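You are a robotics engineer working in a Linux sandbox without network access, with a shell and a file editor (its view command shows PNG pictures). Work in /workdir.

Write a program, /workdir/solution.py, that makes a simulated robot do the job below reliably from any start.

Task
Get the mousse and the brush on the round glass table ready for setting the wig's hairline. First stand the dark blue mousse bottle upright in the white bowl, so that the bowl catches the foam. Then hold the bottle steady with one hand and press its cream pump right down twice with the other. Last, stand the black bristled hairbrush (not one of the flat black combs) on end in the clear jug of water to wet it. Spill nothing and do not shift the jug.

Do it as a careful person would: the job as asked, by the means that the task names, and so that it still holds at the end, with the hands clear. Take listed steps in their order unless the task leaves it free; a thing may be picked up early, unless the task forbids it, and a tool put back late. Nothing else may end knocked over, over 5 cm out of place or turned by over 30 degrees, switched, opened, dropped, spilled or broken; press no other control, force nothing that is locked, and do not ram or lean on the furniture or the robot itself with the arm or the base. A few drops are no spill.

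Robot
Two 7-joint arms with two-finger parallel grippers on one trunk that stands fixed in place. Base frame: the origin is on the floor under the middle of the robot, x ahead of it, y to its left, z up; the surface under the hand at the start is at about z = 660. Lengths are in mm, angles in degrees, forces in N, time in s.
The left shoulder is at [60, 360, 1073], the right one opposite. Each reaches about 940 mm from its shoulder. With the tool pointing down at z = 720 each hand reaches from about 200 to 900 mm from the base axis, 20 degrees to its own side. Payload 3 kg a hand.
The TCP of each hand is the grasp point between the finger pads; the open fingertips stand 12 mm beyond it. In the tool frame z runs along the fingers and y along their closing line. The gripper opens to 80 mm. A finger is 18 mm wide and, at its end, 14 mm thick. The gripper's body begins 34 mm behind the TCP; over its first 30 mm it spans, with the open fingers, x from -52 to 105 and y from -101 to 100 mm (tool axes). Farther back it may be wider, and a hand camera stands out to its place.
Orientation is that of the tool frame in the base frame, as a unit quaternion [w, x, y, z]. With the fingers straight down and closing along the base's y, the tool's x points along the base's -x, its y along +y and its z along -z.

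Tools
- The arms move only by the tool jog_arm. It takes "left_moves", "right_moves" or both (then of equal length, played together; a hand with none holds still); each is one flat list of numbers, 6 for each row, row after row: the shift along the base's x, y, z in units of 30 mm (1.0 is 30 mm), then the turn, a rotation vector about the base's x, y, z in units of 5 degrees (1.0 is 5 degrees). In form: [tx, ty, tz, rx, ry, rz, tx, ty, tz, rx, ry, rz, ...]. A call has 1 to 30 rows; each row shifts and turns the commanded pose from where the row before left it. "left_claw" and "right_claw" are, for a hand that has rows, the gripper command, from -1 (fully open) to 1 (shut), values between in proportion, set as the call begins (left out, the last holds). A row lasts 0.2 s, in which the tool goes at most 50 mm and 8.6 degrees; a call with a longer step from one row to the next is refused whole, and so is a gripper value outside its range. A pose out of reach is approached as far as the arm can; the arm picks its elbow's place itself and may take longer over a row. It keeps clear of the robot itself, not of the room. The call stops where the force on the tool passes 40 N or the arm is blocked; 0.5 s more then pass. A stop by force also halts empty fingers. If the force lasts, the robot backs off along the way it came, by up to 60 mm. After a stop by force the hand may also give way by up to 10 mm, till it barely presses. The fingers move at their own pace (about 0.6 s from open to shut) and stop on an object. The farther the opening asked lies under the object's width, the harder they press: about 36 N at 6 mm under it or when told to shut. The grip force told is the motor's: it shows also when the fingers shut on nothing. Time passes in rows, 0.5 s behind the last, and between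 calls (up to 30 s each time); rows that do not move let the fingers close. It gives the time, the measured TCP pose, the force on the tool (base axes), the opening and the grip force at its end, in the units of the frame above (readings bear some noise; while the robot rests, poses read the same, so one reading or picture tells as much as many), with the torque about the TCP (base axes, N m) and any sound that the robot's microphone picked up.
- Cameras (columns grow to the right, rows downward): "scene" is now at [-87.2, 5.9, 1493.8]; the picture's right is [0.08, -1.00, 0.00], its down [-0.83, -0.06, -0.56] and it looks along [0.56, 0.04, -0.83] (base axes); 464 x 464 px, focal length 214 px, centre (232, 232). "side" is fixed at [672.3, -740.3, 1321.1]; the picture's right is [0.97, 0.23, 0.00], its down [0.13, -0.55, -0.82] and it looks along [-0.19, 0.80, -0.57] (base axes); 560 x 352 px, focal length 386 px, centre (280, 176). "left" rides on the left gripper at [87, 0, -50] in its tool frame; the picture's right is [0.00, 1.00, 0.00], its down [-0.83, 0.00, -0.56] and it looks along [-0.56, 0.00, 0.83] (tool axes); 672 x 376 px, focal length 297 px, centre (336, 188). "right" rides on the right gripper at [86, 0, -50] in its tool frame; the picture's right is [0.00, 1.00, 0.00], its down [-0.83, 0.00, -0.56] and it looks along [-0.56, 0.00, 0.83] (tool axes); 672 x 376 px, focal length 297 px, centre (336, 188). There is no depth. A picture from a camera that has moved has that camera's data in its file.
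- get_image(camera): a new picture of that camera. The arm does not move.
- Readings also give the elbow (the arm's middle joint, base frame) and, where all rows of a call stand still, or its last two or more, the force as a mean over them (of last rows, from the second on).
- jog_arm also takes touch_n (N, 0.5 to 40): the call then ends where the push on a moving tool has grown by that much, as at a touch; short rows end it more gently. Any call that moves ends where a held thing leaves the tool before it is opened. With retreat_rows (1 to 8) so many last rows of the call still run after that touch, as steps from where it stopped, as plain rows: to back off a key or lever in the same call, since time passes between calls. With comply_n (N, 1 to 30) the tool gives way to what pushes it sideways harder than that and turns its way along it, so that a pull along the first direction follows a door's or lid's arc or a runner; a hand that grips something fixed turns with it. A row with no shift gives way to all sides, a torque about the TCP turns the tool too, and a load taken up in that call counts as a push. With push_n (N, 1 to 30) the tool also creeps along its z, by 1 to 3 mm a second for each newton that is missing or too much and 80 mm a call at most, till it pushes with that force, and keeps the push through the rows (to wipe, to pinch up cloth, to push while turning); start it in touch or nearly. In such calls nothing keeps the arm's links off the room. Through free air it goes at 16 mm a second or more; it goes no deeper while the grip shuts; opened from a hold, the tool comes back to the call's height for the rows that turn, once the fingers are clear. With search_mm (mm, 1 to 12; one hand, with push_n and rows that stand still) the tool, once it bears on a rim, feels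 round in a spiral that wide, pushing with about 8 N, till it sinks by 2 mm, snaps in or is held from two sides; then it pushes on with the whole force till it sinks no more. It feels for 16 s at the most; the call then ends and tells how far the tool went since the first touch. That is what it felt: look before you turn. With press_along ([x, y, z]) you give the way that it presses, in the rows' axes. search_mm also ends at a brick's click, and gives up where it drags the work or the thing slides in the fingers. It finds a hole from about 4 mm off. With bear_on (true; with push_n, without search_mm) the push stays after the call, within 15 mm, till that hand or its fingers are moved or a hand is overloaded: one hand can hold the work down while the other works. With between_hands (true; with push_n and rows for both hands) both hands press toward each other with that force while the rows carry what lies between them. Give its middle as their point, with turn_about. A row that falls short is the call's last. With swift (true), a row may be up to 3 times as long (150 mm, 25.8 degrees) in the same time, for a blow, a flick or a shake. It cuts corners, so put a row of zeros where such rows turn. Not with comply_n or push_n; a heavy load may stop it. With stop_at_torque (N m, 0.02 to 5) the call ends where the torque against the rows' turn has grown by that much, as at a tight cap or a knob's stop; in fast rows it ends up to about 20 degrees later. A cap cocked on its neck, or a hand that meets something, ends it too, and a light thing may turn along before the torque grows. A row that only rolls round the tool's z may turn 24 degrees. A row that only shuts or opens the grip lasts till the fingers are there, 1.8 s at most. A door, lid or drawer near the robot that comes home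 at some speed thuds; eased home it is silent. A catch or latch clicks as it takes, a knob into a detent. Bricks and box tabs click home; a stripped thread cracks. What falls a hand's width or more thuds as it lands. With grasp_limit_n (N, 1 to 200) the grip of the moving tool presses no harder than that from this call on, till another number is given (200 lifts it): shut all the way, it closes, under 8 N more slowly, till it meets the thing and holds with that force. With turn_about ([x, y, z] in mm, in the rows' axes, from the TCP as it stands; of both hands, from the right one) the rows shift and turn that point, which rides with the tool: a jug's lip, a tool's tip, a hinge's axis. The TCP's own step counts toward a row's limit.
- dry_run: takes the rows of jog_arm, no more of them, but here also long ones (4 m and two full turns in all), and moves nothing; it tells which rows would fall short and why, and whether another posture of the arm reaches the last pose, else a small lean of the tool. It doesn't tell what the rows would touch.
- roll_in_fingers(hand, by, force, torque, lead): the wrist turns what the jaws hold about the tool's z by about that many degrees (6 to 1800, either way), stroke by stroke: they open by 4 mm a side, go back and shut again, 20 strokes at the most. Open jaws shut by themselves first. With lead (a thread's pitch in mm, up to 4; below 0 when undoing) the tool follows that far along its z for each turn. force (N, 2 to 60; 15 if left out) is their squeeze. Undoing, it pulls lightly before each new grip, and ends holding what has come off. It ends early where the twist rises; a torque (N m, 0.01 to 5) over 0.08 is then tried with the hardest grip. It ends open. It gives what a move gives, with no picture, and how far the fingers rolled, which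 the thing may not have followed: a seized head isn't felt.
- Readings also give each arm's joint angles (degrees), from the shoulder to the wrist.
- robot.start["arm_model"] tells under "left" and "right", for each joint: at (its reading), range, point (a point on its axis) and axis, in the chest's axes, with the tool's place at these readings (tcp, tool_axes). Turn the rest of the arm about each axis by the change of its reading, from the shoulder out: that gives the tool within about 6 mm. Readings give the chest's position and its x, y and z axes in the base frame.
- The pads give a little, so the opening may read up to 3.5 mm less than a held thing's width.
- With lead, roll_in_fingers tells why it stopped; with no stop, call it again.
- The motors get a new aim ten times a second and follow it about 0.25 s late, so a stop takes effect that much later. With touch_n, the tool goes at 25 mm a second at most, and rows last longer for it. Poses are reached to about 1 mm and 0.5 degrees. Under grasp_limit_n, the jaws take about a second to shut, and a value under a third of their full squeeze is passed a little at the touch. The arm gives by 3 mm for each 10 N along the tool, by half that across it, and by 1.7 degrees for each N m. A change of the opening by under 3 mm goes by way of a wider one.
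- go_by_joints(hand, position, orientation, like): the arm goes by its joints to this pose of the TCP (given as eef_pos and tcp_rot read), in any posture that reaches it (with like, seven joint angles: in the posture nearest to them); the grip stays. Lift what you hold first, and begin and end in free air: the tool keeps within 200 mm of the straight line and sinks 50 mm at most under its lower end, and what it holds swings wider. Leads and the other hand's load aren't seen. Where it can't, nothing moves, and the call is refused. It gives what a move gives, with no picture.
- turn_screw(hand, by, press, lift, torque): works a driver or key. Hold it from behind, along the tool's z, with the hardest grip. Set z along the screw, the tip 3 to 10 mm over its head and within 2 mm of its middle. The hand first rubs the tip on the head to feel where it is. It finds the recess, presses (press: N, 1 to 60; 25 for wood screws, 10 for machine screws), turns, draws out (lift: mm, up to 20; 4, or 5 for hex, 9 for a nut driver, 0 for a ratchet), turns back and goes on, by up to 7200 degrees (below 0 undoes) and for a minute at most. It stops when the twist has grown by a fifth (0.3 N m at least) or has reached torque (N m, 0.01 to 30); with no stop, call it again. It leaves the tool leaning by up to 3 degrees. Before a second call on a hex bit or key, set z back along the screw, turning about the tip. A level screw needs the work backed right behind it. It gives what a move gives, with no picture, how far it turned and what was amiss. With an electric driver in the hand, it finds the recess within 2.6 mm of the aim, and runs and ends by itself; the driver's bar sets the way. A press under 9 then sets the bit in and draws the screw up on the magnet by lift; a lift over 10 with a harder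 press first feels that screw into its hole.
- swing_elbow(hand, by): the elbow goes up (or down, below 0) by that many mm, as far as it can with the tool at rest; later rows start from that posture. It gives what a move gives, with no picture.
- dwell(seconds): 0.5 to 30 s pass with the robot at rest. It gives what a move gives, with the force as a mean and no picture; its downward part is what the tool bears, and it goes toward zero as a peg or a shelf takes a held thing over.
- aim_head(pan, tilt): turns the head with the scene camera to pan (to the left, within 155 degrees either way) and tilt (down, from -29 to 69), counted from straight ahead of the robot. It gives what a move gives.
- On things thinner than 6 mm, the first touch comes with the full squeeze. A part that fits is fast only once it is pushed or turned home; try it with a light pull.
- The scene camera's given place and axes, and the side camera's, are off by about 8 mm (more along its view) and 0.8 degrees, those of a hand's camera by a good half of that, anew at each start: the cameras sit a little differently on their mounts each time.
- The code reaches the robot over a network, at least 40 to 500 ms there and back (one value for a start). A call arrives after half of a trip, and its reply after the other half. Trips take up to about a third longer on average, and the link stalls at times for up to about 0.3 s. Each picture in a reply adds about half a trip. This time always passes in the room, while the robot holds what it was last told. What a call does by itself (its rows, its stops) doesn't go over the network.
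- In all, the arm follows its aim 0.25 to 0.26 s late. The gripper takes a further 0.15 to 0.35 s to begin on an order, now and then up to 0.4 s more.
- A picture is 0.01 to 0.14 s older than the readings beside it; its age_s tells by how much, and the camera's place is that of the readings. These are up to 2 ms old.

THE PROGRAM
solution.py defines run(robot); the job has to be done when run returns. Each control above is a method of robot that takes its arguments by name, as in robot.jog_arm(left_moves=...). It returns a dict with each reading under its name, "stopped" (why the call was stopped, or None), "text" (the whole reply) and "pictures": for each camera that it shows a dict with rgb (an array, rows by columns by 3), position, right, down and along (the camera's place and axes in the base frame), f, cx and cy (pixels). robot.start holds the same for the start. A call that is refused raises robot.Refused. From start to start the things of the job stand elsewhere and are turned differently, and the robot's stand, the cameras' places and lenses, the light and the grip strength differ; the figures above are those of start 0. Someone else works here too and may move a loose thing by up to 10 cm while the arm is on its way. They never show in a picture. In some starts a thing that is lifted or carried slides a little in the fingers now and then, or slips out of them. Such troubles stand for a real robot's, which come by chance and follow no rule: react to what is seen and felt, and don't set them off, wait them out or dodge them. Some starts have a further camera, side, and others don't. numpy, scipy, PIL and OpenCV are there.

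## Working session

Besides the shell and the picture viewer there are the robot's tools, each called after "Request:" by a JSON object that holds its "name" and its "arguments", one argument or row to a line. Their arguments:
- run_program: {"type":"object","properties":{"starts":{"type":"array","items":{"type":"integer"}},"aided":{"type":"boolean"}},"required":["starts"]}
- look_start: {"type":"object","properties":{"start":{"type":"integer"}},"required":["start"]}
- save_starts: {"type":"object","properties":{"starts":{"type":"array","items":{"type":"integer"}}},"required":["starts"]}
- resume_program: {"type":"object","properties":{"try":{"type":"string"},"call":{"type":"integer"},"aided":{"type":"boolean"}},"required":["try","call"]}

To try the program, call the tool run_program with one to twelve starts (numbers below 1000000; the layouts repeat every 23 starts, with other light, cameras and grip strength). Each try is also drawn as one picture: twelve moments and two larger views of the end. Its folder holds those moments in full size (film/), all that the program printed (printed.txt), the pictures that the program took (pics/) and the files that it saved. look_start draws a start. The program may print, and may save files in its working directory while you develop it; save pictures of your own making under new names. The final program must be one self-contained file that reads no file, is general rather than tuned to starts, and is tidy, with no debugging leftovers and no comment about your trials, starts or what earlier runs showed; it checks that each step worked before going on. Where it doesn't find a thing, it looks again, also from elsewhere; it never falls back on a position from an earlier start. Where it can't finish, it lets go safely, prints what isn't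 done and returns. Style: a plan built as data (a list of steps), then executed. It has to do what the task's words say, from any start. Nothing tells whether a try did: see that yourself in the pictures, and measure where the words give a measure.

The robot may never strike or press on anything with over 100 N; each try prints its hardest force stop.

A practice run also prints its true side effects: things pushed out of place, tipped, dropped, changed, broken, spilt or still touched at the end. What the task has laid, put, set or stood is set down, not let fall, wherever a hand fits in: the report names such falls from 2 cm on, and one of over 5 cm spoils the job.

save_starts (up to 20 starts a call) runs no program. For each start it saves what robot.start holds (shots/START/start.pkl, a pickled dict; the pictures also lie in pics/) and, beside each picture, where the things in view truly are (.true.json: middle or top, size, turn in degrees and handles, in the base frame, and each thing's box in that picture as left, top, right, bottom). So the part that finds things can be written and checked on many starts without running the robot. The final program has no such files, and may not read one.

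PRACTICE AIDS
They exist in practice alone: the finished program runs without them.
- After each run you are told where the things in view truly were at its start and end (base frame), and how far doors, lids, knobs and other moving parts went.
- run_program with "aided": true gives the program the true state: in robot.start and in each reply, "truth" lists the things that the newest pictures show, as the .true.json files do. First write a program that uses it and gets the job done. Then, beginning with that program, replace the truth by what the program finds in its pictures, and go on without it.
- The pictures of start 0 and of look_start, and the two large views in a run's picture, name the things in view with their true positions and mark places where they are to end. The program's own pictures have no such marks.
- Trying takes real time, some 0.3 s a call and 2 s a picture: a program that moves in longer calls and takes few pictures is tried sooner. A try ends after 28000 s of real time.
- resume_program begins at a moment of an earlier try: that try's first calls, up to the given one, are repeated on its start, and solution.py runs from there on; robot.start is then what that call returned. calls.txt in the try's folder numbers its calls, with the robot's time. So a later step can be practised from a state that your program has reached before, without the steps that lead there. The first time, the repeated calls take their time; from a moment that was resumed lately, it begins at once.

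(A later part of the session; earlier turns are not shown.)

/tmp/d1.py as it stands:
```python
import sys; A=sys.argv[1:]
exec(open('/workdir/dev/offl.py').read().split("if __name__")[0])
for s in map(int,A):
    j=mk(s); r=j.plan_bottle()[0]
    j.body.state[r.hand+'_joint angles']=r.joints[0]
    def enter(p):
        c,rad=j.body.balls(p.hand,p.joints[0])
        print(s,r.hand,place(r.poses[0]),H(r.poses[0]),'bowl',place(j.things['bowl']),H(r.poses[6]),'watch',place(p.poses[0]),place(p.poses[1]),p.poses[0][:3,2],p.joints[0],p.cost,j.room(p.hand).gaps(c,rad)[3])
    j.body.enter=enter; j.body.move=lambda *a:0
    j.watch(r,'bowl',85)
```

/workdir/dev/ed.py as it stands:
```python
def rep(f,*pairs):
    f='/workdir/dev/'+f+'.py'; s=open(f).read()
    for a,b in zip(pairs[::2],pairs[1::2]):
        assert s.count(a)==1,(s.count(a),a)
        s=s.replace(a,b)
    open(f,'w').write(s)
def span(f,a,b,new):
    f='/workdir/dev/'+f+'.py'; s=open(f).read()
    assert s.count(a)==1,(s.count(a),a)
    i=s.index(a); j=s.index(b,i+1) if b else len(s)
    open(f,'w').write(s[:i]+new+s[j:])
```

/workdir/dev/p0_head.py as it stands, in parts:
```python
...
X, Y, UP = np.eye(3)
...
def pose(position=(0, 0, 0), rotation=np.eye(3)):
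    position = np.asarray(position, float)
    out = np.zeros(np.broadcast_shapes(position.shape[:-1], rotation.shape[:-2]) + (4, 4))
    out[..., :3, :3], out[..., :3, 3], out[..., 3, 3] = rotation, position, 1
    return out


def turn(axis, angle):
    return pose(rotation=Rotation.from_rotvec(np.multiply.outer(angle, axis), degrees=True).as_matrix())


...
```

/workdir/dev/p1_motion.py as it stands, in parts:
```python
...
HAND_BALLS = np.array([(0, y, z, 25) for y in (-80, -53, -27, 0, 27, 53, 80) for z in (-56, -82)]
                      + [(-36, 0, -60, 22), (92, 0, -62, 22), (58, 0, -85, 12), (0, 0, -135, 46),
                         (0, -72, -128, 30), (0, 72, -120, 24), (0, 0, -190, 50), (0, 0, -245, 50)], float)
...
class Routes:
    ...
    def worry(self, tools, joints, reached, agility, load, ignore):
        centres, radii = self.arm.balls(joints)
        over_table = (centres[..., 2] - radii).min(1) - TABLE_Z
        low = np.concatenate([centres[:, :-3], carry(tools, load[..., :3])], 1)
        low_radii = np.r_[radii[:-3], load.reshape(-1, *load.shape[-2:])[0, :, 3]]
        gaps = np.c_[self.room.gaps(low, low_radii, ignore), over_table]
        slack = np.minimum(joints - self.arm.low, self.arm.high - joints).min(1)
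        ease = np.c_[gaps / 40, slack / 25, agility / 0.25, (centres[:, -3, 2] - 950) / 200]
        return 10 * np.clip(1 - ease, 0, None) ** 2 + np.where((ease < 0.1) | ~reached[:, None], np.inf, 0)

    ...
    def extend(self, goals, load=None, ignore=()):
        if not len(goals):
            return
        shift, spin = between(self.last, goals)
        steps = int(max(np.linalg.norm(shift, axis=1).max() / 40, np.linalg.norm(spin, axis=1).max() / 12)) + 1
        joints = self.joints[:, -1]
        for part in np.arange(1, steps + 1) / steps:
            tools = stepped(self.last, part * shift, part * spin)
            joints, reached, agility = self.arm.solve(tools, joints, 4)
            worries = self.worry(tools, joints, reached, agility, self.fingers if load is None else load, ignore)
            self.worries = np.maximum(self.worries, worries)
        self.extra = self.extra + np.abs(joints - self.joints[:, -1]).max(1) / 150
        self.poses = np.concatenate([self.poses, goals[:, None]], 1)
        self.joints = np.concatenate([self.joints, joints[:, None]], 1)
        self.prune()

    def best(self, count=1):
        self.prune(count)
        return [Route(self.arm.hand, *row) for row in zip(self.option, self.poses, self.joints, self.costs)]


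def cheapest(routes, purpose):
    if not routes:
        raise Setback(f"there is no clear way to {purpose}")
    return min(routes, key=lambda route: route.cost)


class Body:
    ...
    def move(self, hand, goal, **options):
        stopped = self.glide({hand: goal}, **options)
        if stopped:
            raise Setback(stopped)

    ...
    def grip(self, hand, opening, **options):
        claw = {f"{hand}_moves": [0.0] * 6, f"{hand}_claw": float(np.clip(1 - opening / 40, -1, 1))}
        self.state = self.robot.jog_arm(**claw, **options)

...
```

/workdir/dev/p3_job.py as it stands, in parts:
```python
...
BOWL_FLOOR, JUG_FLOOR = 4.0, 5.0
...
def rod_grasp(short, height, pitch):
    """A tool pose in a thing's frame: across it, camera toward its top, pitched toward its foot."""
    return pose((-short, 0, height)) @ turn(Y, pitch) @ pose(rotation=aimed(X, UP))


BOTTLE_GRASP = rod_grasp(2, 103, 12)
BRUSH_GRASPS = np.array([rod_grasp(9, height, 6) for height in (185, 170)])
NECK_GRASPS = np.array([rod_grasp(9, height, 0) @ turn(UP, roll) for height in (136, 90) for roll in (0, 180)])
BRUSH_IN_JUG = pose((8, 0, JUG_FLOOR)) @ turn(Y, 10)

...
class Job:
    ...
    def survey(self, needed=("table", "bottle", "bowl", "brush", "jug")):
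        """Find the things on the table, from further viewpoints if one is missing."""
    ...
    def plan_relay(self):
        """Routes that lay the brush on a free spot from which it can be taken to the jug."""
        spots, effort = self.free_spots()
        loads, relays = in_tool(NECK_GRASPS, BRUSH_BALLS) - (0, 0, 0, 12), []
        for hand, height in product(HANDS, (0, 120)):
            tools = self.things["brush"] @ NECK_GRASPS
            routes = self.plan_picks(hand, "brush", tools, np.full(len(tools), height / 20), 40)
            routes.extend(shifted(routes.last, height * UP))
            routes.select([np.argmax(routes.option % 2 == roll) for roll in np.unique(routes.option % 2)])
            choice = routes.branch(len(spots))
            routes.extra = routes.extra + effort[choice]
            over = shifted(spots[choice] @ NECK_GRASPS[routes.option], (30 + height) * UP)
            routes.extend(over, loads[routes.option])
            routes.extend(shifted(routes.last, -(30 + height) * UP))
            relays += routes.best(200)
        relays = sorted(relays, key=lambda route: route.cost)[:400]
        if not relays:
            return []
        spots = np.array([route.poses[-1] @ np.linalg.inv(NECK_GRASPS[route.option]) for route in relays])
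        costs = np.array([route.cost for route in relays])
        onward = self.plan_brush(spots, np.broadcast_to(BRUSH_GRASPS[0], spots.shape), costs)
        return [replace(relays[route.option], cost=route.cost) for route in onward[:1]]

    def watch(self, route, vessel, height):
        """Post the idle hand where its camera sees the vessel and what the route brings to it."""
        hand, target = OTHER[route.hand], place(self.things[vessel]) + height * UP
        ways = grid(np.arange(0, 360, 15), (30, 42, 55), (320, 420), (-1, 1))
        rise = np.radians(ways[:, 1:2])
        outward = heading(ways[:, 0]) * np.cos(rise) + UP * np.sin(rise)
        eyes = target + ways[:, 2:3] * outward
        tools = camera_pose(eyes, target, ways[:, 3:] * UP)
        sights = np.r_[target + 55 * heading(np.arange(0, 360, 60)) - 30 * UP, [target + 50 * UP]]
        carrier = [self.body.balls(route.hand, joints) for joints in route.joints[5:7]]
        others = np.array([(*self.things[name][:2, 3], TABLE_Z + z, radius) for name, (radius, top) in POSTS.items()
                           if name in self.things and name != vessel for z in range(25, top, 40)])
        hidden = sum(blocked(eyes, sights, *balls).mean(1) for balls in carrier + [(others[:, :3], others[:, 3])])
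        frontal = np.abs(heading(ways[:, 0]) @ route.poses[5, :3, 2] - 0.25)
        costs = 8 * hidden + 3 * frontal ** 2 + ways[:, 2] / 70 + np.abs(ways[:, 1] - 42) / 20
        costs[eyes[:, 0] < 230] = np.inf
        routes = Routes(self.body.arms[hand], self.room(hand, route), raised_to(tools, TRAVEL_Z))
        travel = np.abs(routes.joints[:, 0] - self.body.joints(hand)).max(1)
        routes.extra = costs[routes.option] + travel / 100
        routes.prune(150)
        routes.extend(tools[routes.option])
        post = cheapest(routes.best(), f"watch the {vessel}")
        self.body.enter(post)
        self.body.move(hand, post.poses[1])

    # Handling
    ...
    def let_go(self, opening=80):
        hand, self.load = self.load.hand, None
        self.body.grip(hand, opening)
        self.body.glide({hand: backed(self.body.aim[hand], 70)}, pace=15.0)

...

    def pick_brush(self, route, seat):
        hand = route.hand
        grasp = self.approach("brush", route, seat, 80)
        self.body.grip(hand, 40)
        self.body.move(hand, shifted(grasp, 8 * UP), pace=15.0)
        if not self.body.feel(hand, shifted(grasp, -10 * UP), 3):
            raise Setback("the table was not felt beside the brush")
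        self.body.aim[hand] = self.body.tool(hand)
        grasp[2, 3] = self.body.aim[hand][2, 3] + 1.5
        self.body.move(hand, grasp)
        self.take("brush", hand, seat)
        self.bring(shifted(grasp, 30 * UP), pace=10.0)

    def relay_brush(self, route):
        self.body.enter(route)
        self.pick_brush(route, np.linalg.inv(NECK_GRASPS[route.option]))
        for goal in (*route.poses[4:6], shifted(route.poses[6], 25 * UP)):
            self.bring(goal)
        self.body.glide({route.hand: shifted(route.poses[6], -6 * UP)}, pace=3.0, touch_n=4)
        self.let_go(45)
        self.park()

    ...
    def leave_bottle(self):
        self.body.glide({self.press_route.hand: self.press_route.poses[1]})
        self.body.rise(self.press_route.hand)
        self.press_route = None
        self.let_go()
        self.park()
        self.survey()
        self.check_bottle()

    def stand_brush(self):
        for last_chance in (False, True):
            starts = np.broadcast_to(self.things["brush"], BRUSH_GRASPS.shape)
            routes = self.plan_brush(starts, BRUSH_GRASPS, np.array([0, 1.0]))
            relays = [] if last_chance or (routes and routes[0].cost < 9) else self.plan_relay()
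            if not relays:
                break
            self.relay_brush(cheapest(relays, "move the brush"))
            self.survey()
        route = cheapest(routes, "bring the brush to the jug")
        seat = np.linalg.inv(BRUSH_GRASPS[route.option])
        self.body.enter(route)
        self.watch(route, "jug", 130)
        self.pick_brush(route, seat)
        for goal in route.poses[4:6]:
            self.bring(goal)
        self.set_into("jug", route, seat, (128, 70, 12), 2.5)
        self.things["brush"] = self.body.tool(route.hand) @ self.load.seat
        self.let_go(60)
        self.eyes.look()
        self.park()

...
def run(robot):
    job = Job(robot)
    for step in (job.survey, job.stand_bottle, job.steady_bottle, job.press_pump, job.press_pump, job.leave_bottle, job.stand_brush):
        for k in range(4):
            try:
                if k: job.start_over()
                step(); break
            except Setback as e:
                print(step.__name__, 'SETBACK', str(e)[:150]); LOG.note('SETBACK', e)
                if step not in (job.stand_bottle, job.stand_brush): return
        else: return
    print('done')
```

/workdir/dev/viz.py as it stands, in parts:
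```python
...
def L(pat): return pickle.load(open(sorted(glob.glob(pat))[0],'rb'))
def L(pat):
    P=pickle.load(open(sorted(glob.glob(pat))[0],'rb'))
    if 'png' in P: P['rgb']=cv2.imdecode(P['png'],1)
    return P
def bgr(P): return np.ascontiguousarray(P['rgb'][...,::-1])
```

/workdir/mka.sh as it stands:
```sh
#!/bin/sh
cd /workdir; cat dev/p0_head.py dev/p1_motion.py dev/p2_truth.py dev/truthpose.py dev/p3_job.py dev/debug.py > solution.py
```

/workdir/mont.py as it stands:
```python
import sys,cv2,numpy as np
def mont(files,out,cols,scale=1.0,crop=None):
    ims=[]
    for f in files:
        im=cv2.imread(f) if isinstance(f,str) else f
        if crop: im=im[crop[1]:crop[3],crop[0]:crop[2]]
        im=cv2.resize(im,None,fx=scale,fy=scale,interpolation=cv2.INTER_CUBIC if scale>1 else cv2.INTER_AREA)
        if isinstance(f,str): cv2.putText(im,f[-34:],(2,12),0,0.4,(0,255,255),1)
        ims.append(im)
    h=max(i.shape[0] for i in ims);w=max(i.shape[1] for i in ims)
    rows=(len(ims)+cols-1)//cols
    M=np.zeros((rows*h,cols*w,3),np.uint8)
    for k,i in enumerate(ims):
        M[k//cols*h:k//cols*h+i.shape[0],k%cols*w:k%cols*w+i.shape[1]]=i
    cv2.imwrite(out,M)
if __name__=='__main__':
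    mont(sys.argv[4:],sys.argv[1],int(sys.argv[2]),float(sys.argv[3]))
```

```bash
cd /workdir/dev && python3 - <<'E'
from ed import *
rep('p3_job','(30, 42, 55), (320, 420), (-1, 1))','(30, 42, 55), (320, 420, 540), (-1, 1))',
'''        post = cheapest(routes.best(), f"watch the {vessel}")
        self.body.enter(post)
        self.body.move(hand, post.poses[1])
''','''        for post in routes.best():
            self.body.enter(post)
            self.body.move(hand, post.poses[1])
''')
rep('p1_motion','''        ease = np.c_[gaps / 40, slack / 25, agility / 0.25, (centres[:, -3, 2] - 950) / 200]
''','''        wrist, elbow = centres[:, len(HAND_BALLS)], centres[:, -3]
        own_side = wrist[:, 1] * np.sign(self.arm.points[0, 1])
        ease = np.c_[gaps / 40, slack / 25, agility / 0.25, (elbow[:, 2] - 950) / 200, 1 + own_side / 330]
''')
E
cd /workdir; OMP_NUM_THREADS=1 python3 /tmp/d1.py 0 1 2 4 6 7 ; ./mka.sh
```

```text
0 right [547.2  29.9 990. ] 105 bowl [291. 139. 660.] 89 watch [464.3 239.  990. ] [464.3 239.  866.1] [-0.9 -0.5 -0.1] [ -3.6  28.8   3.2 106.3  33.8 120.4  24.8] 5.516778550571327 205.51455844095415
1 right [637.8 113.  990. ] 59 bowl [311. 178. 660.] 89 watch [452.5 319.5 990. ] [452.5 319.5 866.1] [-0.7 -0.7 -0.1] [-11.8  23.6  -1.8 114.5  36.  117.9  22.7] 5.914654429255758 305.8854457902936
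2 right [349.8   8.9 990. ] 75 bowl [337. 216. 660.] 89 watch [530.3 267.8 990. ] [530.3 267.8 866.1] [-1.  -0.3 -0.1] [ -1.1  45.1   3.   77.8  22.8 136.2  21.3] 5.299545083543828 115.27757211053893
4 left [679.   30.8 990. ] 29 bowl [405. -13. 660.] 29 watch [ 599. -207.  990.] [ 599.  -207.   933.1] [-0.7  0.7 -0.1] [ -7.2  44.1   6.7  82.3  48.4 118.4  41.5] 6.855082363118885 159.33717583717566
6 left [618.2  17.2 990. ] 45 bowl [287. 159. 660.] 180 watch [ 287.  -252.4  990. ] [ 287.  -252.4  931.9] [0.  1.  0.1] [-24.6  -9.4  -2.9 171.3  64.7 101.9  16.6] 18.309074244190917 537.9999986071973
7 left [470.   59.8 990. ] 29 bowl [326.  61. 660.] 59 watch [541.7  61.  998.2] [541.7  61.  998.2] [-0.2  0.  -1. ] [   8.5   31.    37.3   91.5   -9.2   73.5 -133.4] 7.1022760798002045 312.16084109262385
```

Request:
{"name": "run_program", "arguments": {
  "starts": [0,1],
  "aided": true
}}

```text
start 0: the program ran to its end; ended at 175 s after 123 calls; force stops 0; side effects: none; picture: runs/011_start0/film.png
truly, at the start (base frame, mm): foam mousse bottle middle [529.0, 98.0, 733.0], turned -161.0 degrees; tint bowl top [291.0, 139.0, 664.0], turned 50.0 degrees; foam mousse pump middle [529.0, 99.0, 821.0], slid to -0.0 (shut 0.0, open 13.0); vent brush middle [599.0, -151.0, 671.0], turned -67.0 degrees; water jug middle [787.0, 161.0, 717.0], turned 39.0 degrees; yellow stick wax middle [727.0, -177.0, 760.0], slid to 8.0 (shut 0.0, open 8.0); yellow hair wax stick middle [727.0, -177.0, 718.0], turned 68.0 degrees; yellow wax stick twist base middle [727.0, -177.0, 666.0], turned to 540.0 degrees (shut 0.0, open 540.0); wide-tooth comb middle [540.0, 443.0, 663.0], turned -180.0 degrees; hair lock middle [976.0, 200.0, 873.0]; hair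 lock middle [984.0, 224.0, 873.0]; hair lock middle [978.0, 175.0, 873.0]; hair lock middle [1002.0, 244.0, 871.0]; hair lock middle [991.0, 152.0, 872.0]; hair lock middle [1027.0, 258.0, 874.0]
truly, at the end (base frame, mm): foam mousse bottle middle [291.0, 139.0, 737.0], turned -176.0 degrees; foam mousse pump middle [291.0, 140.0, 825.0], slid to -0.0 (shut 0.0, open 13.0); vent brush middle [807.0, 185.0, 797.0], turned -134.0 degrees; water jug middle [788.0, 161.0, 717.0], turned 39.0 degrees; wide-tooth comb middle [540.0, 443.0, 663.0], turned -180.0 degrees
truly, parts that move: foam mousse pump slides from 0 (shut) to 13 (open) mm: -0 at the start, -0 to 13 on the way, -0 at the end; yellow stick wax slides from 0 (shut) to 8 (open) mm: 8 at the start, 8 to 8 on the way, 8 at the end; yellow wax stick twist base turns from 0 (shut) to 540 (open) degrees: 540 at the start, 540 to 540 on the way, 540 at the end
done

start 1: the program ran to its end; ended at 238 s after 156 calls; force stops 0; side effects: wax stick yellow tipped; wax stick yellow was pushed out of place; picture: runs/011_start1/film.png
truly, at the start (base frame, mm): foam mousse bottle middle [673.0, 174.0, 733.0], turned -45.0 degrees; tint bowl top [311.0, 178.0, 664.0], turned 88.0 degrees; foam mousse pump middle [672.0, 173.0, 821.0], slid to -0.0 (shut 0.0, open 13.0); vent brush middle [687.0, -72.0, 671.0], turned 148.0 degrees; water jug middle [798.0, 296.0, 717.0], turned -80.0 degrees; yellow stick wax middle [777.0, -77.0, 760.0], slid to 8.0 (shut 0.0, open 8.0); yellow hair wax stick middle [777.0, -77.0, 718.0], turned 68.0 degrees; yellow wax stick twist base middle [777.0, -77.0, 666.0], turned to 540.0 degrees (shut 0.0, open 540.0); tint bowl middle [311.0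, 178.0, 689.0], turned 88.0 degrees
truly, at the end (base frame, mm): foam mousse bottle middle [311.0, 178.0, 737.0], turned -15.0 degrees; foam mousse pump middle [311.0, 177.0, 825.0], slid to -0.0 (shut 0.0, open 13.0); vent brush middle [807.0, 266.0, 798.0], turned 105.0 degrees; water jug middle [798.0, 296.0, 717.0], turned -80.0 degrees; wide-tooth comb middle [590.0, 543.0, 663.0], turned -180.0 degrees
truly, parts that move: foam mousse pump slides from 0 (shut) to 13 (open) mm: -0 at the start, -0 to 13 on the way, -0 at the end; yellow stick wax slides from 0 (shut) to 8 (open) mm: 8 at the start, 8 to 8 on the way, 8 at the end; yellow wax stick twist base turns from 0 (shut) to 540 (open) degrees: 540 at the start, 540 to 540 on the way, 540 at the end
done
```

View /workdir/runs/011_start1/film.png

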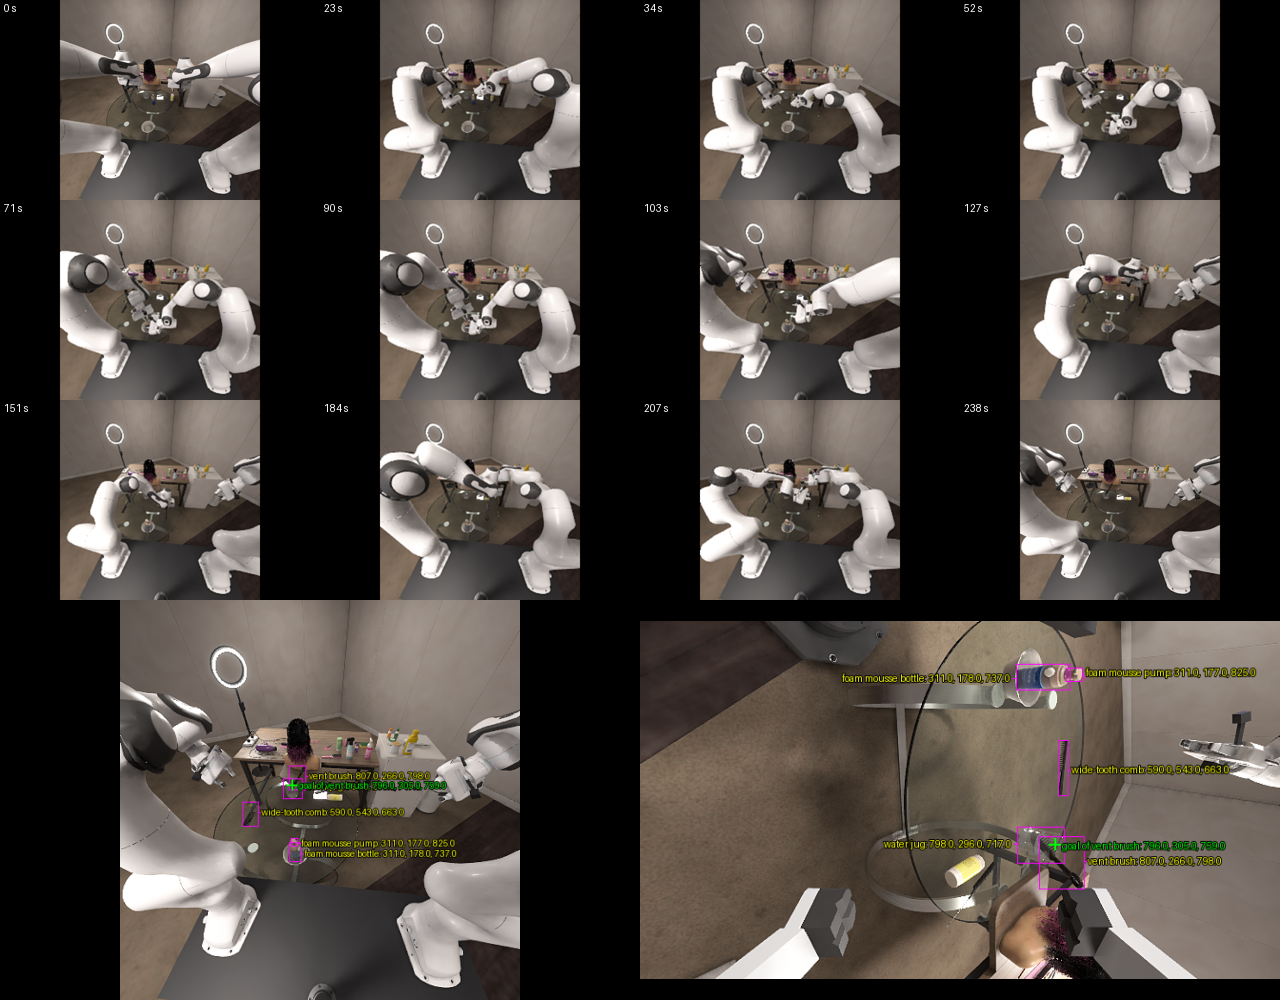

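```bash
cd /workdir && sed -n '14,200p' runs/011_start1/log.txt | sed 's/ q \[[^]]*\]//; s/(.like.*)//' | cut -c1-150 | grep -v ' pic '
```

```text
11 go_by l 21.0 [452.4, 319.4, 989.8] F [-0.1, -0.4, -0.5] op 80.1 0.1   
12 jog_a l 22.7 [450.8, 318.7, 867.4] F [0.0, -0.2, -0.5] op 80.1 0.1   
13 jog_a r 23.7 [637.3, 113.0, 989.9] F [0.3, -0.7, -0.3] op 79.8 0.0   
14 jog_a r 25.0 [638.3, 109.9, 920.6] F [-0.8, 0.0, 0.0] op 79.8 0.1   
17 jog_a r 27.7 [638.4, 112.0, 776.9] F [-0.7, 0.2, 0.3] op 79.8 0.1   
20 jog_a r 29.8 [647.8, 130.0, 771.3] F [-0.2, -0.4, -0.3] op 79.8 0.1   
21 jog_a r 31.7 [672.6, 171.0, 761.2] F [0.1, -0.7, -1.1] op 79.8 0.1   
22 jog_a r 33.6 [672.4, 171.1, 761.8] F [-0.9, 0.5, 0.4] op 48.4 25.1   
23 jog_a r 35.1 [672.6, 171.4, 789.2] F [-0.7, 0.5, -2.9] op 48.4 25.5   
25 jog_a r 37.0 [670.8, 169.5, 836.0] F [-0.1, -0.2, -1.2] op 48.4 25.5   
27 jog_a r 41.0 [311.8, 176.0, 845.1] F [0.9, 0.0, -2.6] op 48.4 25.1   
30 jog_a r 43.1 [311.3, 175.7, 837.5] F [-1.1, 0.6, -2.7] op 48.4 24.4   
33 jog_a r 45.9 [310.2, 175.2, 795.7] F [0.5, 0.3, -1.9] op 48.4 25.0   
36 jog_a r 48.3 [310.7, 175.3, 775.4] F [0.0, -0.1, -2.7] op 48.4 25.1   
37 jog_a r 50.9 [312.1, 175.3, 765.6] F [0.2, -0.1, -1.1] op 48.4 24.8  stopped in row 7 (right hand): the force on the tool changed by as much as was
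40 jog_a r 53.3 [312.1, 175.3, 765.6] F [-0.8, -0.7, -0.5] op 70.3 0.1   
43 jog_a r 55.4 [311.5, 176.8, 767.2] F [-0.1, -0.9, 0.0] op 70.3 0.0   
44 jog_a r 57.5 [311.3, 176.8, 767.3] F [0.0, -0.3, -0.2] op 48.6 25.1   
47 jog_a l 60.4 [451.7, 319.5, 989.9] F [0.4, 0.0, 0.1] op 80.1 0.0   
48 go_by l 62.5 [342.5, 205.0, 990.2] F [-1.1, -0.3, 0.1] op 80.1 0.1   
49 jog_a l 64.5 [342.8, 205.2, 990.3] F [-0.3, 0.1, 0.9] op 0.0 19.7   
50 jog_a l 66.0 [343.8, 205.6, 898.8] F [-0.1, -0.3, 0.6] op 0.0 19.3   
51 jog_a l 68.0 [312.7, 179.6, 864.5] F [-0.4, 0.3, 0.7] op 0.0 19.8   
52 jog_a l 71.2 [313.6, 180.5, 843.5] F [-1.4, -0.1, 7.2] op 0.0 20.0   
53 jog_a l 72.3 [313.8, 180.4, 842.2] F [-0.7, -0.1, 7.5] op 0.0 19.2   
54 jog_a l 73.3 [314.0, 180.5, 840.2] F [-0.9, -0.5, 9.1] op 0.0 19.7   
55 jog_a l 74.4 [313.9, 180.4, 838.1] F [-1.0, -1.4, 13.3] op 0.0 19.2   
56 jog_a l 75.4 [314.0, 180.4, 838.0] F [-2.4, -0.6, 16.9] op 0.0 19.4   
57 jog_a l 76.5 [314.2, 180.4, 837.8] F [-4.0, -0.4, 24.1] op 0.0 19.4   
58 jog_a l 78.7 [313.2, 180.4, 864.3] F [0.7, 0.5, -0.2] op 0.0 19.2   
59 jog_a l 79.8 [313.3, 180.3, 864.2] F [0.9, 0.5, 0.0] op 0.0 19.2   
60 jog_a l 83.1 [314.4, 180.8, 842.6] F [-1.4, -0.9, 7.8] op 0.0 19.7   
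61 jog_a l 84.1 [314.7, 179.9, 841.4] F [-1.1, 1.0, 8.3] op 0.0 19.5   
62 jog_a l 85.2 [314.0, 180.1, 839.7] F [0.0, -0.5, 10.4] op 0.0 19.6   
63 jog_a l 86.2 [314.2, 180.4, 838.4] F [0.3, -0.5, 10.5] op 0.0 19.5   
64 jog_a l 87.3 [314.5, 180.3, 838.0] F [-1.0, 0.0, 19.5] op 0.0 19.7   
65 jog_a l 89.6 [315.1, 180.3, 864.2] F [0.0, 0.2, 0.0] op 0.0 19.2   
66 jog_a l 90.8 [345.0, 204.1, 896.3] F [-0.2, -0.3, 0.1] op 0.0 19.4   
67 jog_a l 92.3 [344.4, 205.0, 989.9] F [0.0, -0.8, -0.1] op 0.0 19.4   
68 jog_a r 93.8 [311.3, 176.6, 767.3] F [-0.8, 0.0, 0.2] op 80.2 0.1   
69 jog_a r 95.6 [310.7, 108.1, 783.4] F [-0.5, 0.3, -0.5] op 80.2 0.0   
70 jog_a r 97.7 [312.4, 107.8, 991.9] F [-0.1, 0.8, -0.1] op 80.2 0.0   
71 go_by l 100.6 [469.7, 490.7, 1047.6] F [0.6, -0.3, 1.0] op 0.0 19.7   
72 jog_a l 102.6 [469.7, 490.2, 1047.6] F [0.1, 0.6, 0.0] op 79.9 0.0   
73 go_by r 106.8 [468.5, -426.5, 1049.5] F [-0.4, -0.7, 0.1] op 80.2 0.0   
74 jog_a r 107.9 [468.5, -426.5, 1049.5] F [-0.4, -0.5, 0.1] op 80.2 0.0   
75 jog_a l 111.1 [432.5, 187.9, 1006.4] F [1.1, -0.4, -0.3] op 79.9 0.1   
75 jog_a r 111.1 [434.1, -120.5, 1004.2] F [0.0, -0.2, 0.3] op 80.2 0.0   
78 jog_a l 114.3 [639.9, 258.3, 1011.7] F [0.1, 0.9, 0.4] op 79.9 0.1   
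78 jog_a r 114.3 [641.9, -111.6, 1007.1] F [-0.2, 0.9, 1.0] op 80.2 0.1   
81 jog_a l 119.0 [468.8, 490.2, 1048.2] F [-0.3, 0.1, -0.7] op 79.9 0.1   
81 jog_a r 119.0 [469.8, -425.7, 1048.5] F [0.4, -0.2, 0.3] op 80.2 0.2   
84 go_by l 127.2 [655.4, -52.3, 989.5] F [-1.7, 0.0, 0.6] op 79.9 0.0   
85 jog_a l 128.2 [655.1, -52.1, 989.6] F [-1.4, -0.1, -0.3] op 79.9 0.0   
86 jog_a l 129.5 [656.1, -51.5, 921.1] F [-1.1, 0.2, -0.1] op 79.9 0.1   
89 jog_a l 132.5 [656.9, -53.6, 743.7] F [-1.0, 0.9, 0.2] op 79.9 0.2   
92 jog_a l 135.0 [656.5, -53.2, 743.0] F [-0.4, 0.3, 0.3] op 40.0 0.0   
93 jog_a l 136.8 [658.4, -53.9, 692.3] F [-1.3, -0.4, 19.8] op 41.4 4.0   
94 jog_a l 137.8 [658.5, -53.3, 693.2] F [-1.4, -0.1, 2.9] op 40.1 0.7  stopped in row 1 (left hand): the force on the tool changed by as much as was 
95 jog_a l 138.9 [654.9, -52.4, 693.4] F [-0.4, 0.1, 0.2] op 40.0 0.4   
96 jog_a l 140.3 [657.0, -54.4, 700.1] F [0.3, 0.1, 11.2] op 25.6 25.1   
97 jog_a l 142.0 [655.1, -51.5, 722.7] F [0.4, -0.3, -0.6] op 15.4 24.9   
98 jog_a l 143.1 [655.7, -51.9, 707.7] F [-1.2, 0.4, 8.4] op 15.5 24.7   
99 jog_a l 149.0 [589.0, -1.1, 708.1] F [2.1, 0.5, 10.1] op 15.4 25.5   
100 jog_a l 150.1 [589.1, -1.4, 708.0] F [-3.9, 2.5, 19.4] op 15.3 25.2   
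101 jog_a l 151.3 [588.9, -0.5, 708.0] F [-0.4, 1.2, 1.8] op 15.3 25.3  stopped in row 2 (left hand): the force on the tool changed by as much as was 
102 jog_a l 152.8 [587.8, 0.4, 706.9] F [-0.5, -0.2, 0.2] op 45.4 0.1   
103 jog_a l 154.7 [586.4, 2.2, 778.7] F [0.4, -0.3, -0.4] op 45.4 0.0   
104 jog_a l 156.7 [589.3, 0.3, 988.3] F [0.3, 0.6, 0.5] op 45.4 0.0   
105 go_by r 158.0 [469.2, -426.8, 1049.0] F [-1.0, -0.4, 1.5] op 80.2 0.1   
106 jog_a r 159.0 [469.2, -426.8, 1048.9] F [0.2, 0.2, 0.0] op 80.2 0.0   
107 go_by l 162.1 [469.6, 490.9, 1047.9] F [0.0, 0.0, 0.3] op 45.4 0.0   
108 jog_a l 163.6 [469.6, 490.4, 1047.7] F [0.1, 0.3, 0.5] op 80.0 0.1   
109 jog_a l 166.3 [433.4, 189.4, 1007.1] F [0.0, 0.0, -0.2] op 80.0 0.0   
109 jog_a r 166.3 [433.0, -121.8, 1005.4] F [-0.3, 0.4, 0.0] op 80.2 0.0   
112 jog_a l 169.4 [642.8, 254.9, 1009.2] F [-0.5, -0.6, 0.8] op 80.0 0.2   
112 jog_a r 169.4 [638.5, -109.9, 1007.0] F [0.3, -0.3, -0.4] op 80.2 0.2   
115 jog_a l 173.5 [468.0, 489.6, 1048.7] F [-1.3, 0.1, 0.2] op 80.0 0.1   
115 jog_a r 173.5 [468.9, -425.5, 1050.1] F [0.0, 0.2, 0.1] op 80.2 0.0   
118 go_by l 178.3 [485.4, -21.2, 989.9] F [0.2, -1.0, 0.1] op 80.0 0.1   
119 go_by r 184.3 [796.2, 30.1, 990.7] F [-0.1, -0.6, 0.1] op 80.2 0.0   
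120 jog_a r 185.6 [796.0, 30.0, 978.1] F [0.1, -0.3, -0.5] op 80.2 0.1   
121 jog_a l 186.6 [485.4, -21.1, 989.9] F [0.6, 0.8, -0.6] op 80.0 0.0   
122 jog_a l 187.9 [484.3, -23.0, 919.6] F [-0.1, 0.1, 0.3] op 80.0 0.0   
125 jog_a l 190.9 [488.0, -20.1, 743.4] F [0.1, 0.6, -0.1] op 80.0 0.1   
128 jog_a l 193.4 [487.6, -20.6, 743.4] F [-0.1, -0.7, 0.2] op 40.1 0.2   
129 jog_a l 195.4 [492.0, -20.5, 681.2] F [0.0, -0.9, -0.4] op 40.1 0.1   
130 jog_a l 197.7 [492.6, -20.5, 673.5] F [0.2, -0.6, 0.7] op 40.1 0.1  stopped in row 7 (left hand): the force on the tool changed by as much as was 
131 jog_a l 198.8 [492.6, -20.6, 673.5] F [-0.6, -0.1, -0.7] op 40.1 0.0   
132 jog_a l 200.3 [492.7, -20.6, 673.5] F [0.2, -0.3, 0.1] op 21.9 25.1   
133 jog_a l 201.9 [492.8, -20.9, 704.0] F [-0.1, 0.5, -1.0] op 21.9 25.4   
134 jog_a l 206.6 [494.4, -21.6, 979.7] F [0.1, -0.3, -0.1] op 21.9 24.9   
135 jog_a l 210.6 [802.1, 273.7, 983.1] F [0.4, 0.0, -0.1] op 21.9 24.8   
138 jog_a l 212.7 [802.4, 274.2, 976.3] F [-0.3, 1.0, -0.9] op 21.9 25.2   
141 jog_a l 215.4 [804.2, 274.0, 920.3] F [-0.2, 0.5, 0.8] op 21.9 25.1   
144 jog_a l 218.2 [804.3, 274.0, 859.1] F [0.3, -1.2, -0.2] op 22.5 25.3   
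145 jog_a l 220.9 [805.5, 273.9, 848.3] F [0.0, -0.4, 0.7] op 22.5 25.0  stopped in row 9 (left hand): the force on the tool changed by as much as was
148 jog_a l 223.4 [805.5, 273.9, 848.4] F [-0.1, -0.4, -0.5] op 60.3 0.0   
149 jog_a l 225.3 [787.3, 339.9, 866.0] F [0.1, 0.1, -0.8] op 60.3 0.0   
152 jog_a l 228.1 [786.8, 337.8, 989.5] F [-0.2, 0.2, -0.9] op 60.3 0.0   
153 go_by l 231.7 [469.4, 490.7, 1047.6] F [0.1, -0.5, -0.6] op 60.3 0.0   
154 jog_a l 233.2 [469.6, 490.4, 1047.6] F [-0.5, -0.4, -0.6] op 80.2 0.1   
155 go_by r 236.7 [468.9, -427.9, 1049.7] F [0.9, 0.3, -0.7] op 80.2 0.1   
156 jog_a r 237.7 [468.9, -427.8, 1049.6] F [-0.1, -0.3, 0.3] op 80.2 0.1   
```

```bash
cd /workdir && cat > dev/m.py <<'E'
import sys; sys.path.insert(0,'/workdir/dev')
from viz import *
# usage: m.py run cols scale n n n ...
run=sys.argv[1]; ims=[]
for n in sys.argv[4:]:
    r=run
    if ':' in n: r,n=n.split(':')
    f=sorted(glob.glob(f'/workdir/runs/{r}/p{int(n):02d}_*.pkl'))[0]
    im=bgr(L(f)); cv2.putText(im,f[14:-4],(2,14),0,.5,(0,255,255)); ims.append(im)
mont(ims,'/workdir/v/m.png',int(sys.argv[2]),float(sys.argv[3]))
E
ls runs/011_start1 | tr '\n' ' '; python3 dev/m.py 011_start1 2 1 32 42 44 45 50 51 52 53
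```

```text
calls.txt film film.png log.txt p00_left_<module>-survey.pkl p01_right_<module>-survey.pkl p02_left_<module>-survey.pkl p03_right_<module>-survey.pkl p04_left_<module>-survey.pkl p05_right_<module>-survey.pkl p06_left_stand_bottle-approach.pkl p07_right_stand_bottle-approach.pkl p08_left_stand_bottle-approach.pkl p09_right_stand_bottle-approach.pkl p10_right_stand_bottle.pkl p11_right_stand_bottle.pkl p12_left_stand_bottle-set_into.pkl p13_right_stand_bottle-set_into.pkl p14_left_stand_bottle-set_into.pkl p15_right_stand_bottle-set_into.pkl p16_left_stand_bottle-set_into.pkl p17_right_stand_bottle-set_into.pkl p18_left_stand_bottle-set_into.pkl p19_right_stand_bottle-set_into.pkl p20_left_stand_bottle.pkl p21_right_stand_bottle.pkl p22_left_steady_bottle.pkl p23_right_steady_bottle.pkl p24_left_leave_bottle-survey.pkl p25_right_leave_bottle-survey.pkl p26_left_leave_bottle-survey.pkl p27_right_leave_bottle-survey.pkl p28_left_leave_bottle-survey.pkl p29_right_leave_bottle-survey.pkl p30_left_pick_brush-approach.pkl p31_right_pick_brush-approach.pkl p32_left_pick_brush-approach.pkl p33_right_pick_brush-approach.pkl p34_left_stand_brush-survey.pkl p35_right_stand_brush-survey.pkl p36_left_stand_brush-survey.pkl p37_right_stand_brush-survey.pkl p38_left_stand_brush-survey.pkl p39_right_stand_brush-survey.pkl p40_left_pick_brush-approach.pkl p41_right_pick_brush-approach.pkl p42_left_pick_brush-approach.pkl p43_right_pick_brush-approach.pkl p44_left_stand_brush-set_into.pkl p45_right_stand_brush-set_into.pkl p46_left_stand_brush-set_into.pkl p47_right_stand_brush-set_into.pkl p48_left_stand_brush-set_into.pkl p49_right_stand_brush-set_into.pkl p50_left_stand_brush-set_into.pkl p51_right_stand_brush-set_into.pkl p52_left_stand_brush.pkl p53_right_stand_brush.pkl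 pics printed.txt solution.py start.pkl 
```

View /workdir/v/m.png

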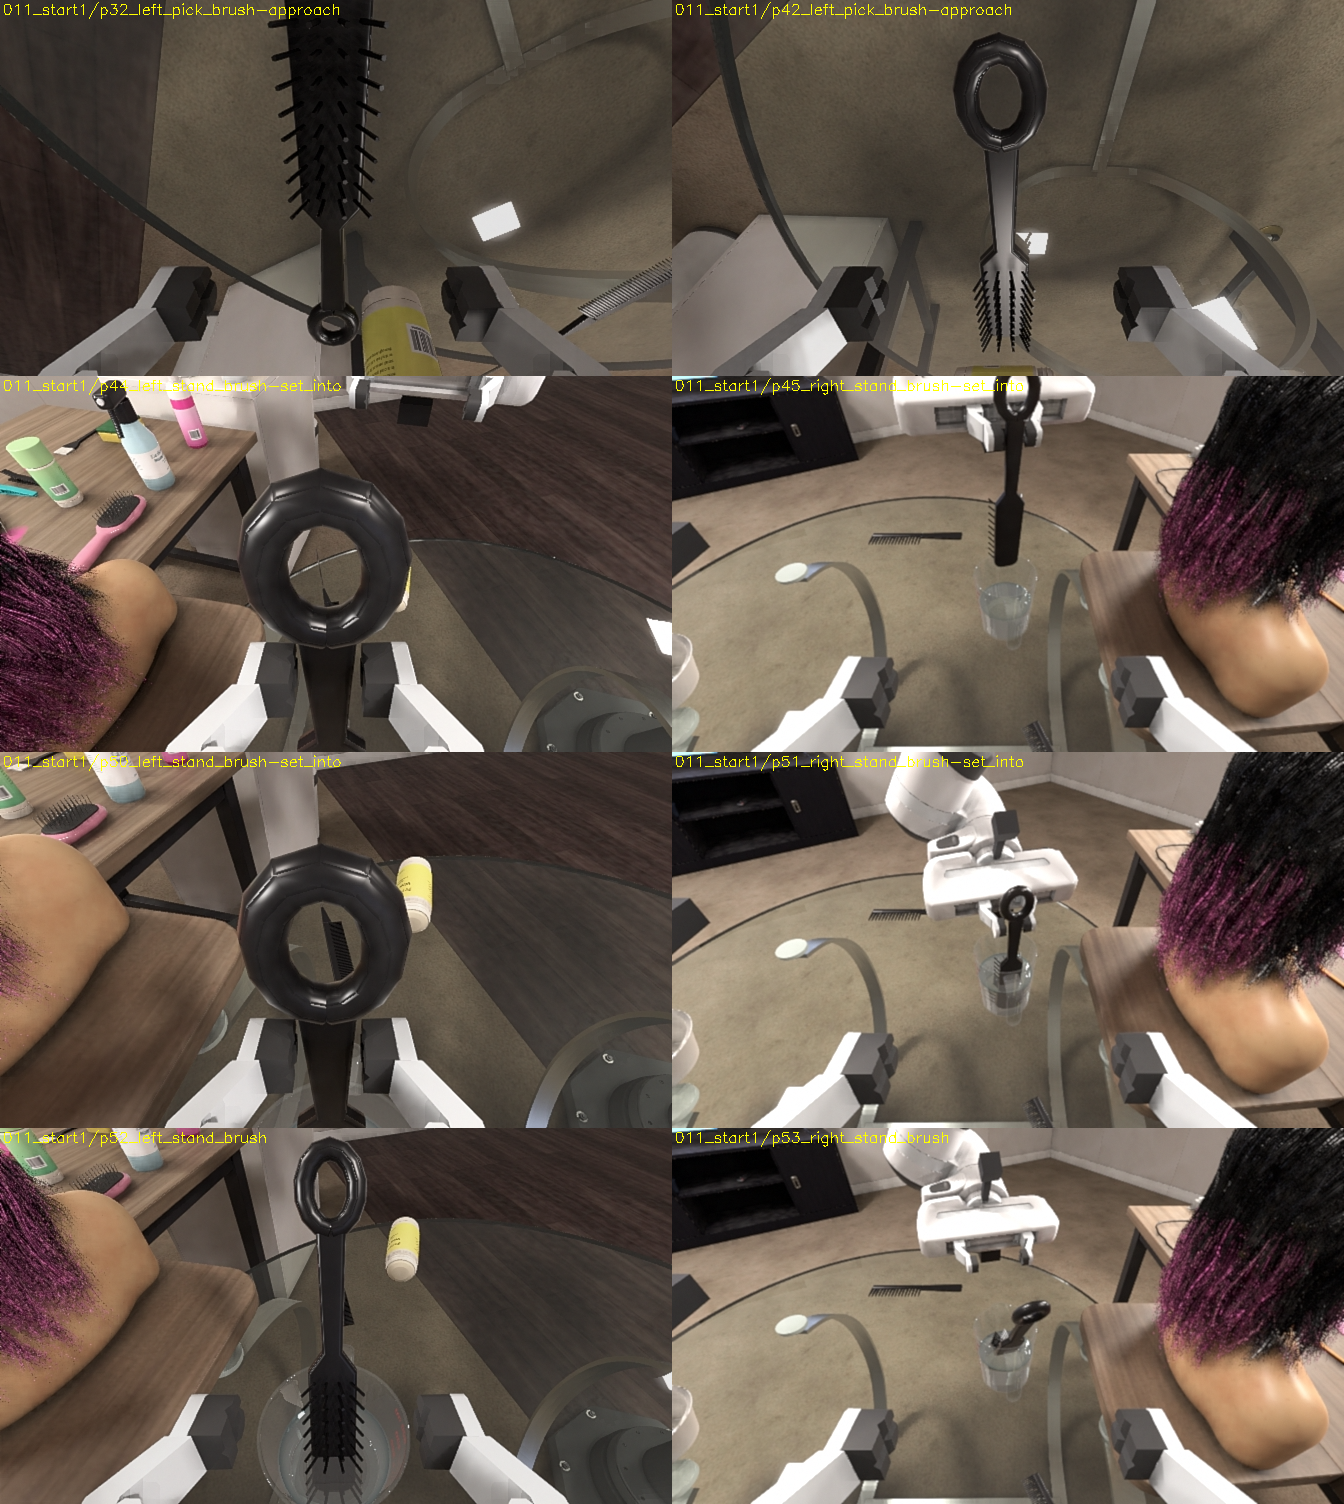

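```bash
cd /workdir && python3 - <<'E'
import sys; sys.path.insert(0,'dev')
from viz import *
for r in ('011_start0','011_start1'):
    for f in sorted(glob.glob(f'runs/{r}/p*.pkl'))[-10::2]:
        P=pickle.load(open(f,'rb')); t=P['truth']; print(f[5:20],{k:v for k,v in t['vent brush'].items() if k not in('box','name')},t['water jug']['centre'])
print(t['water jug'])
E
ls runs/011_start1/film; grep -c . runs/011_start0/log.txt; tail -32 runs/011_start0/log.txt | grep -v pic| sed 's/ q \[[^]]*\]//; s/(.like.*)//' | cut -c1-120 | head -16
```

```text
011_start0/p34_ {'centre': [798.0, 171.0, 928.0], 'size': [255.0, 48.0, 27.0], 'yaw': -132.0, 'tilt': 80, 'foot_top_z': [800.0, 1056.0]} [787.0, 161.0, 717.0]
011_start0/p36_ {'centre': [798.0, 172.0, 919.0], 'size': [255.0, 48.0, 27.0], 'yaw': -132.0, 'tilt': 80, 'foot_top_z': [791.0, 1047.0]} [787.0, 161.0, 717.0]
011_start0/p38_ {'centre': [798.0, 172.0, 861.0], 'size': [255.0, 48.0, 27.0], 'yaw': -132.0, 'tilt': 80, 'foot_top_z': [733.0, 989.0]} [787.0, 161.0, 717.0]
011_start0/p40_ {'centre': [798.0, 172.0, 792.0], 'size': [255.0, 48.0, 27.0], 'yaw': -132.0, 'tilt': 80, 'foot_top_z': [663.0, 920.0]} [787.0, 161.0, 717.0]
011_start0/p42_ {'centre': [807.0, 185.0, 797.0], 'size': [255.0, 48.0, 27.0], 'yaw': -134.0, 'tilt': 60, 'foot_top_z': [680.0, 914.0]} [788.0, 161.0, 717.0]
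011_start1/p44_ {'centre': [800.0, 282.0, 926.0], 'size': [255.0, 48.0, 27.0], 'yaw': 105.0, 'tilt': 80, 'foot_top_z': [798.0, 1054.0]} [798.0, 296.0, 717.0]
011_start1/p46_ {'centre': [800.0, 282.0, 919.0], 'size': [255.0, 48.0, 27.0], 'yaw': 105.0, 'tilt': 80, 'foot_top_z': [791.0, 1047.0]} [798.0, 296.0, 717.0]
011_start1/p48_ {'centre': [802.0, 282.0, 863.0], 'size': [255.0, 48.0, 27.0], 'yaw': 105.0, 'tilt': 80, 'foot_top_z': [735.0, 991.0]} [798.0, 296.0, 717.0]
011_start1/p50_ {'centre': [804.0, 282.0, 792.0], 'size': [255.0, 48.0, 27.0], 'yaw': 105.0, 'tilt': 80, 'foot_top_z': [664.0, 919.0]} [798.0, 296.0, 717.0]
011_start1/p52_ {'centre': [807.0, 266.0, 798.0], 'size': [255.0, 48.0, 27.0], 'yaw': 105.0, 'tilt': 59, 'foot_top_z': [682.0, 915.0]} [798.0, 296.0, 717.0]
{'name': 'water jug', 'centre': [798.0, 296.0, 717.0], 'size': [133.0, 95.0, 115.0], 'yaw': -80.0, 'tilt': 0, 'foot_top_z': [660.0, 775.0], 'handles': [[809.0, 236.0, 723.0]]}
00_0s.png
01_23s.png
02_34s.png
03_52s.png
04_71s.png
05_90s.png
06_103s.png
07_127s.png
08_151s.png
09_184s.png
10_207s.png
11_238s.png
129
94 jog_a l 131.5 [574.8, -91.9, 742.3] F [0.0, 0.8, 0.1] op 39.8 0.0   
95 jog_a l 133.4 [575.2, -97.5, 682.0] F [0.0, -0.1, 0.4] op 39.8 0.0   
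96 jog_a l 135.6 [576.3, -97.3, 673.2] F [0.8, 0.4, 0.3] op 39.8 0.0  stopped in row 7 (left hand): the force on the too
97 jog_a l 136.7 [576.4, -98.2, 674.6] F [-0.1, 0.1, 0.4] op 39.8 0.1   
98 jog_a l 138.1 [576.3, -98.4, 674.6] F [-0.6, 0.6, 0.0] op 21.7 36.0   
99 jog_a l 139.7 [577.0, -97.9, 704.6] F [0.3, 0.6, 0.3] op 21.7 36.1   
100 jog_a l 144.3 [577.3, -99.3, 980.6] F [-0.1, 0.3, -1.0] op 21.7 36.2   
101 jog_a l 147.6 [802.4, 175.8, 983.7] F [0.0, -0.5, -0.7] op 21.7 36.2   
104 jog_a l 149.6 [802.3, 176.7, 975.7] F [0.1, 0.1, 0.1] op 21.7 35.7   
107 jog_a l 152.2 [802.2, 177.0, 917.5] F [-1.2, -0.2, -0.9] op 21.7 36.3   
110 jog_a l 154.8 [802.6, 177.7, 860.6] F [-0.5, -0.7, -0.7] op 22.2 35.7   
111 jog_a l 157.4 [802.6, 177.2, 847.7] F [-1.2, 0.7, -0.1] op 22.2 35.9  stopped in row 9 (left hand): the force on the
114 jog_a l 160.1 [802.7, 177.2, 847.8] F [0.4, -0.1, -0.9] op 60.4 0.0   
115 jog_a l 161.9 [754.8, 130.0, 867.2] F [-0.7, 0.8, -0.7] op 60.4 0.0   
118 jog_a l 164.5 [756.1, 130.8, 990.3] F [0.8, 0.3, -0.7] op 60.4 0.1   
119 jog_a r 165.7 [777.7, -152.7, 988.3] F [0.1, -0.4, 0.0] op 80.3 0.0   
```

```bash
cd /workdir/dev && python3 - <<'E'
from ed import *
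s=open('p3_job.py').read().replace('NECK_GRASPS','HEAD_GRASPS'); open('p3_job.py','w').write(s)
rep('p3_job','''rod_grasp(9, height, 6) for height in (185, 170)''','''rod_grasp(10, height, 15) for height in (186, 172)''',
'''rod_grasp(9, height, 0) @ turn(UP, roll) for height in (136, 90) for roll in (0, 180)''','''rod_grasp(9, 85, 0) @ turn(UP, roll) for roll in (0, 180)''',
'pose((8, 0, JUG_FLOOR)) @ turn(Y, 10)','pose((12, 0, JUG_FLOOR)) @ turn(Y, -9)  # leaning on its bristles it cannot pivot over the rim',
'def pick_brush(self, route, seat):','def pick_brush(self, route, seat, opening):',
'self.body.grip(hand, 40)','self.body.grip(hand, opening)',
'np.linalg.inv(HEAD_GRASPS[route.option]))\n        for goal','np.linalg.inv(HEAD_GRASPS[route.option]), 80)\n        for goal',
'self.pick_brush(route, seat)','self.pick_brush(route, seat, 50)',
'height / 20), 40)','height / 20), 80)',
'self.let_go(45)','self.let_go()',
'''np.argmax(routes.option % 2 == roll) for roll in np.unique(routes.option % 2)])''','''np.argmax(routes.option == roll) for roll in np.unique(routes.option)])''',
"    print('done')","    job.survey(); b=LOG.truth['vent brush']; print('done',b['tilt'],b['foot_top_z'])")
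rep('p1_motion','''            self.worries = np.maximum(self.worries, worries)
''','''            self.worries = np.maximum(self.worries, worries)
            self.extra = self.extra + worries.sum(1) / steps * (0 if load is None else 1)
''')
E
cd ..; ./mka.sh
```

```text
(no output)
```

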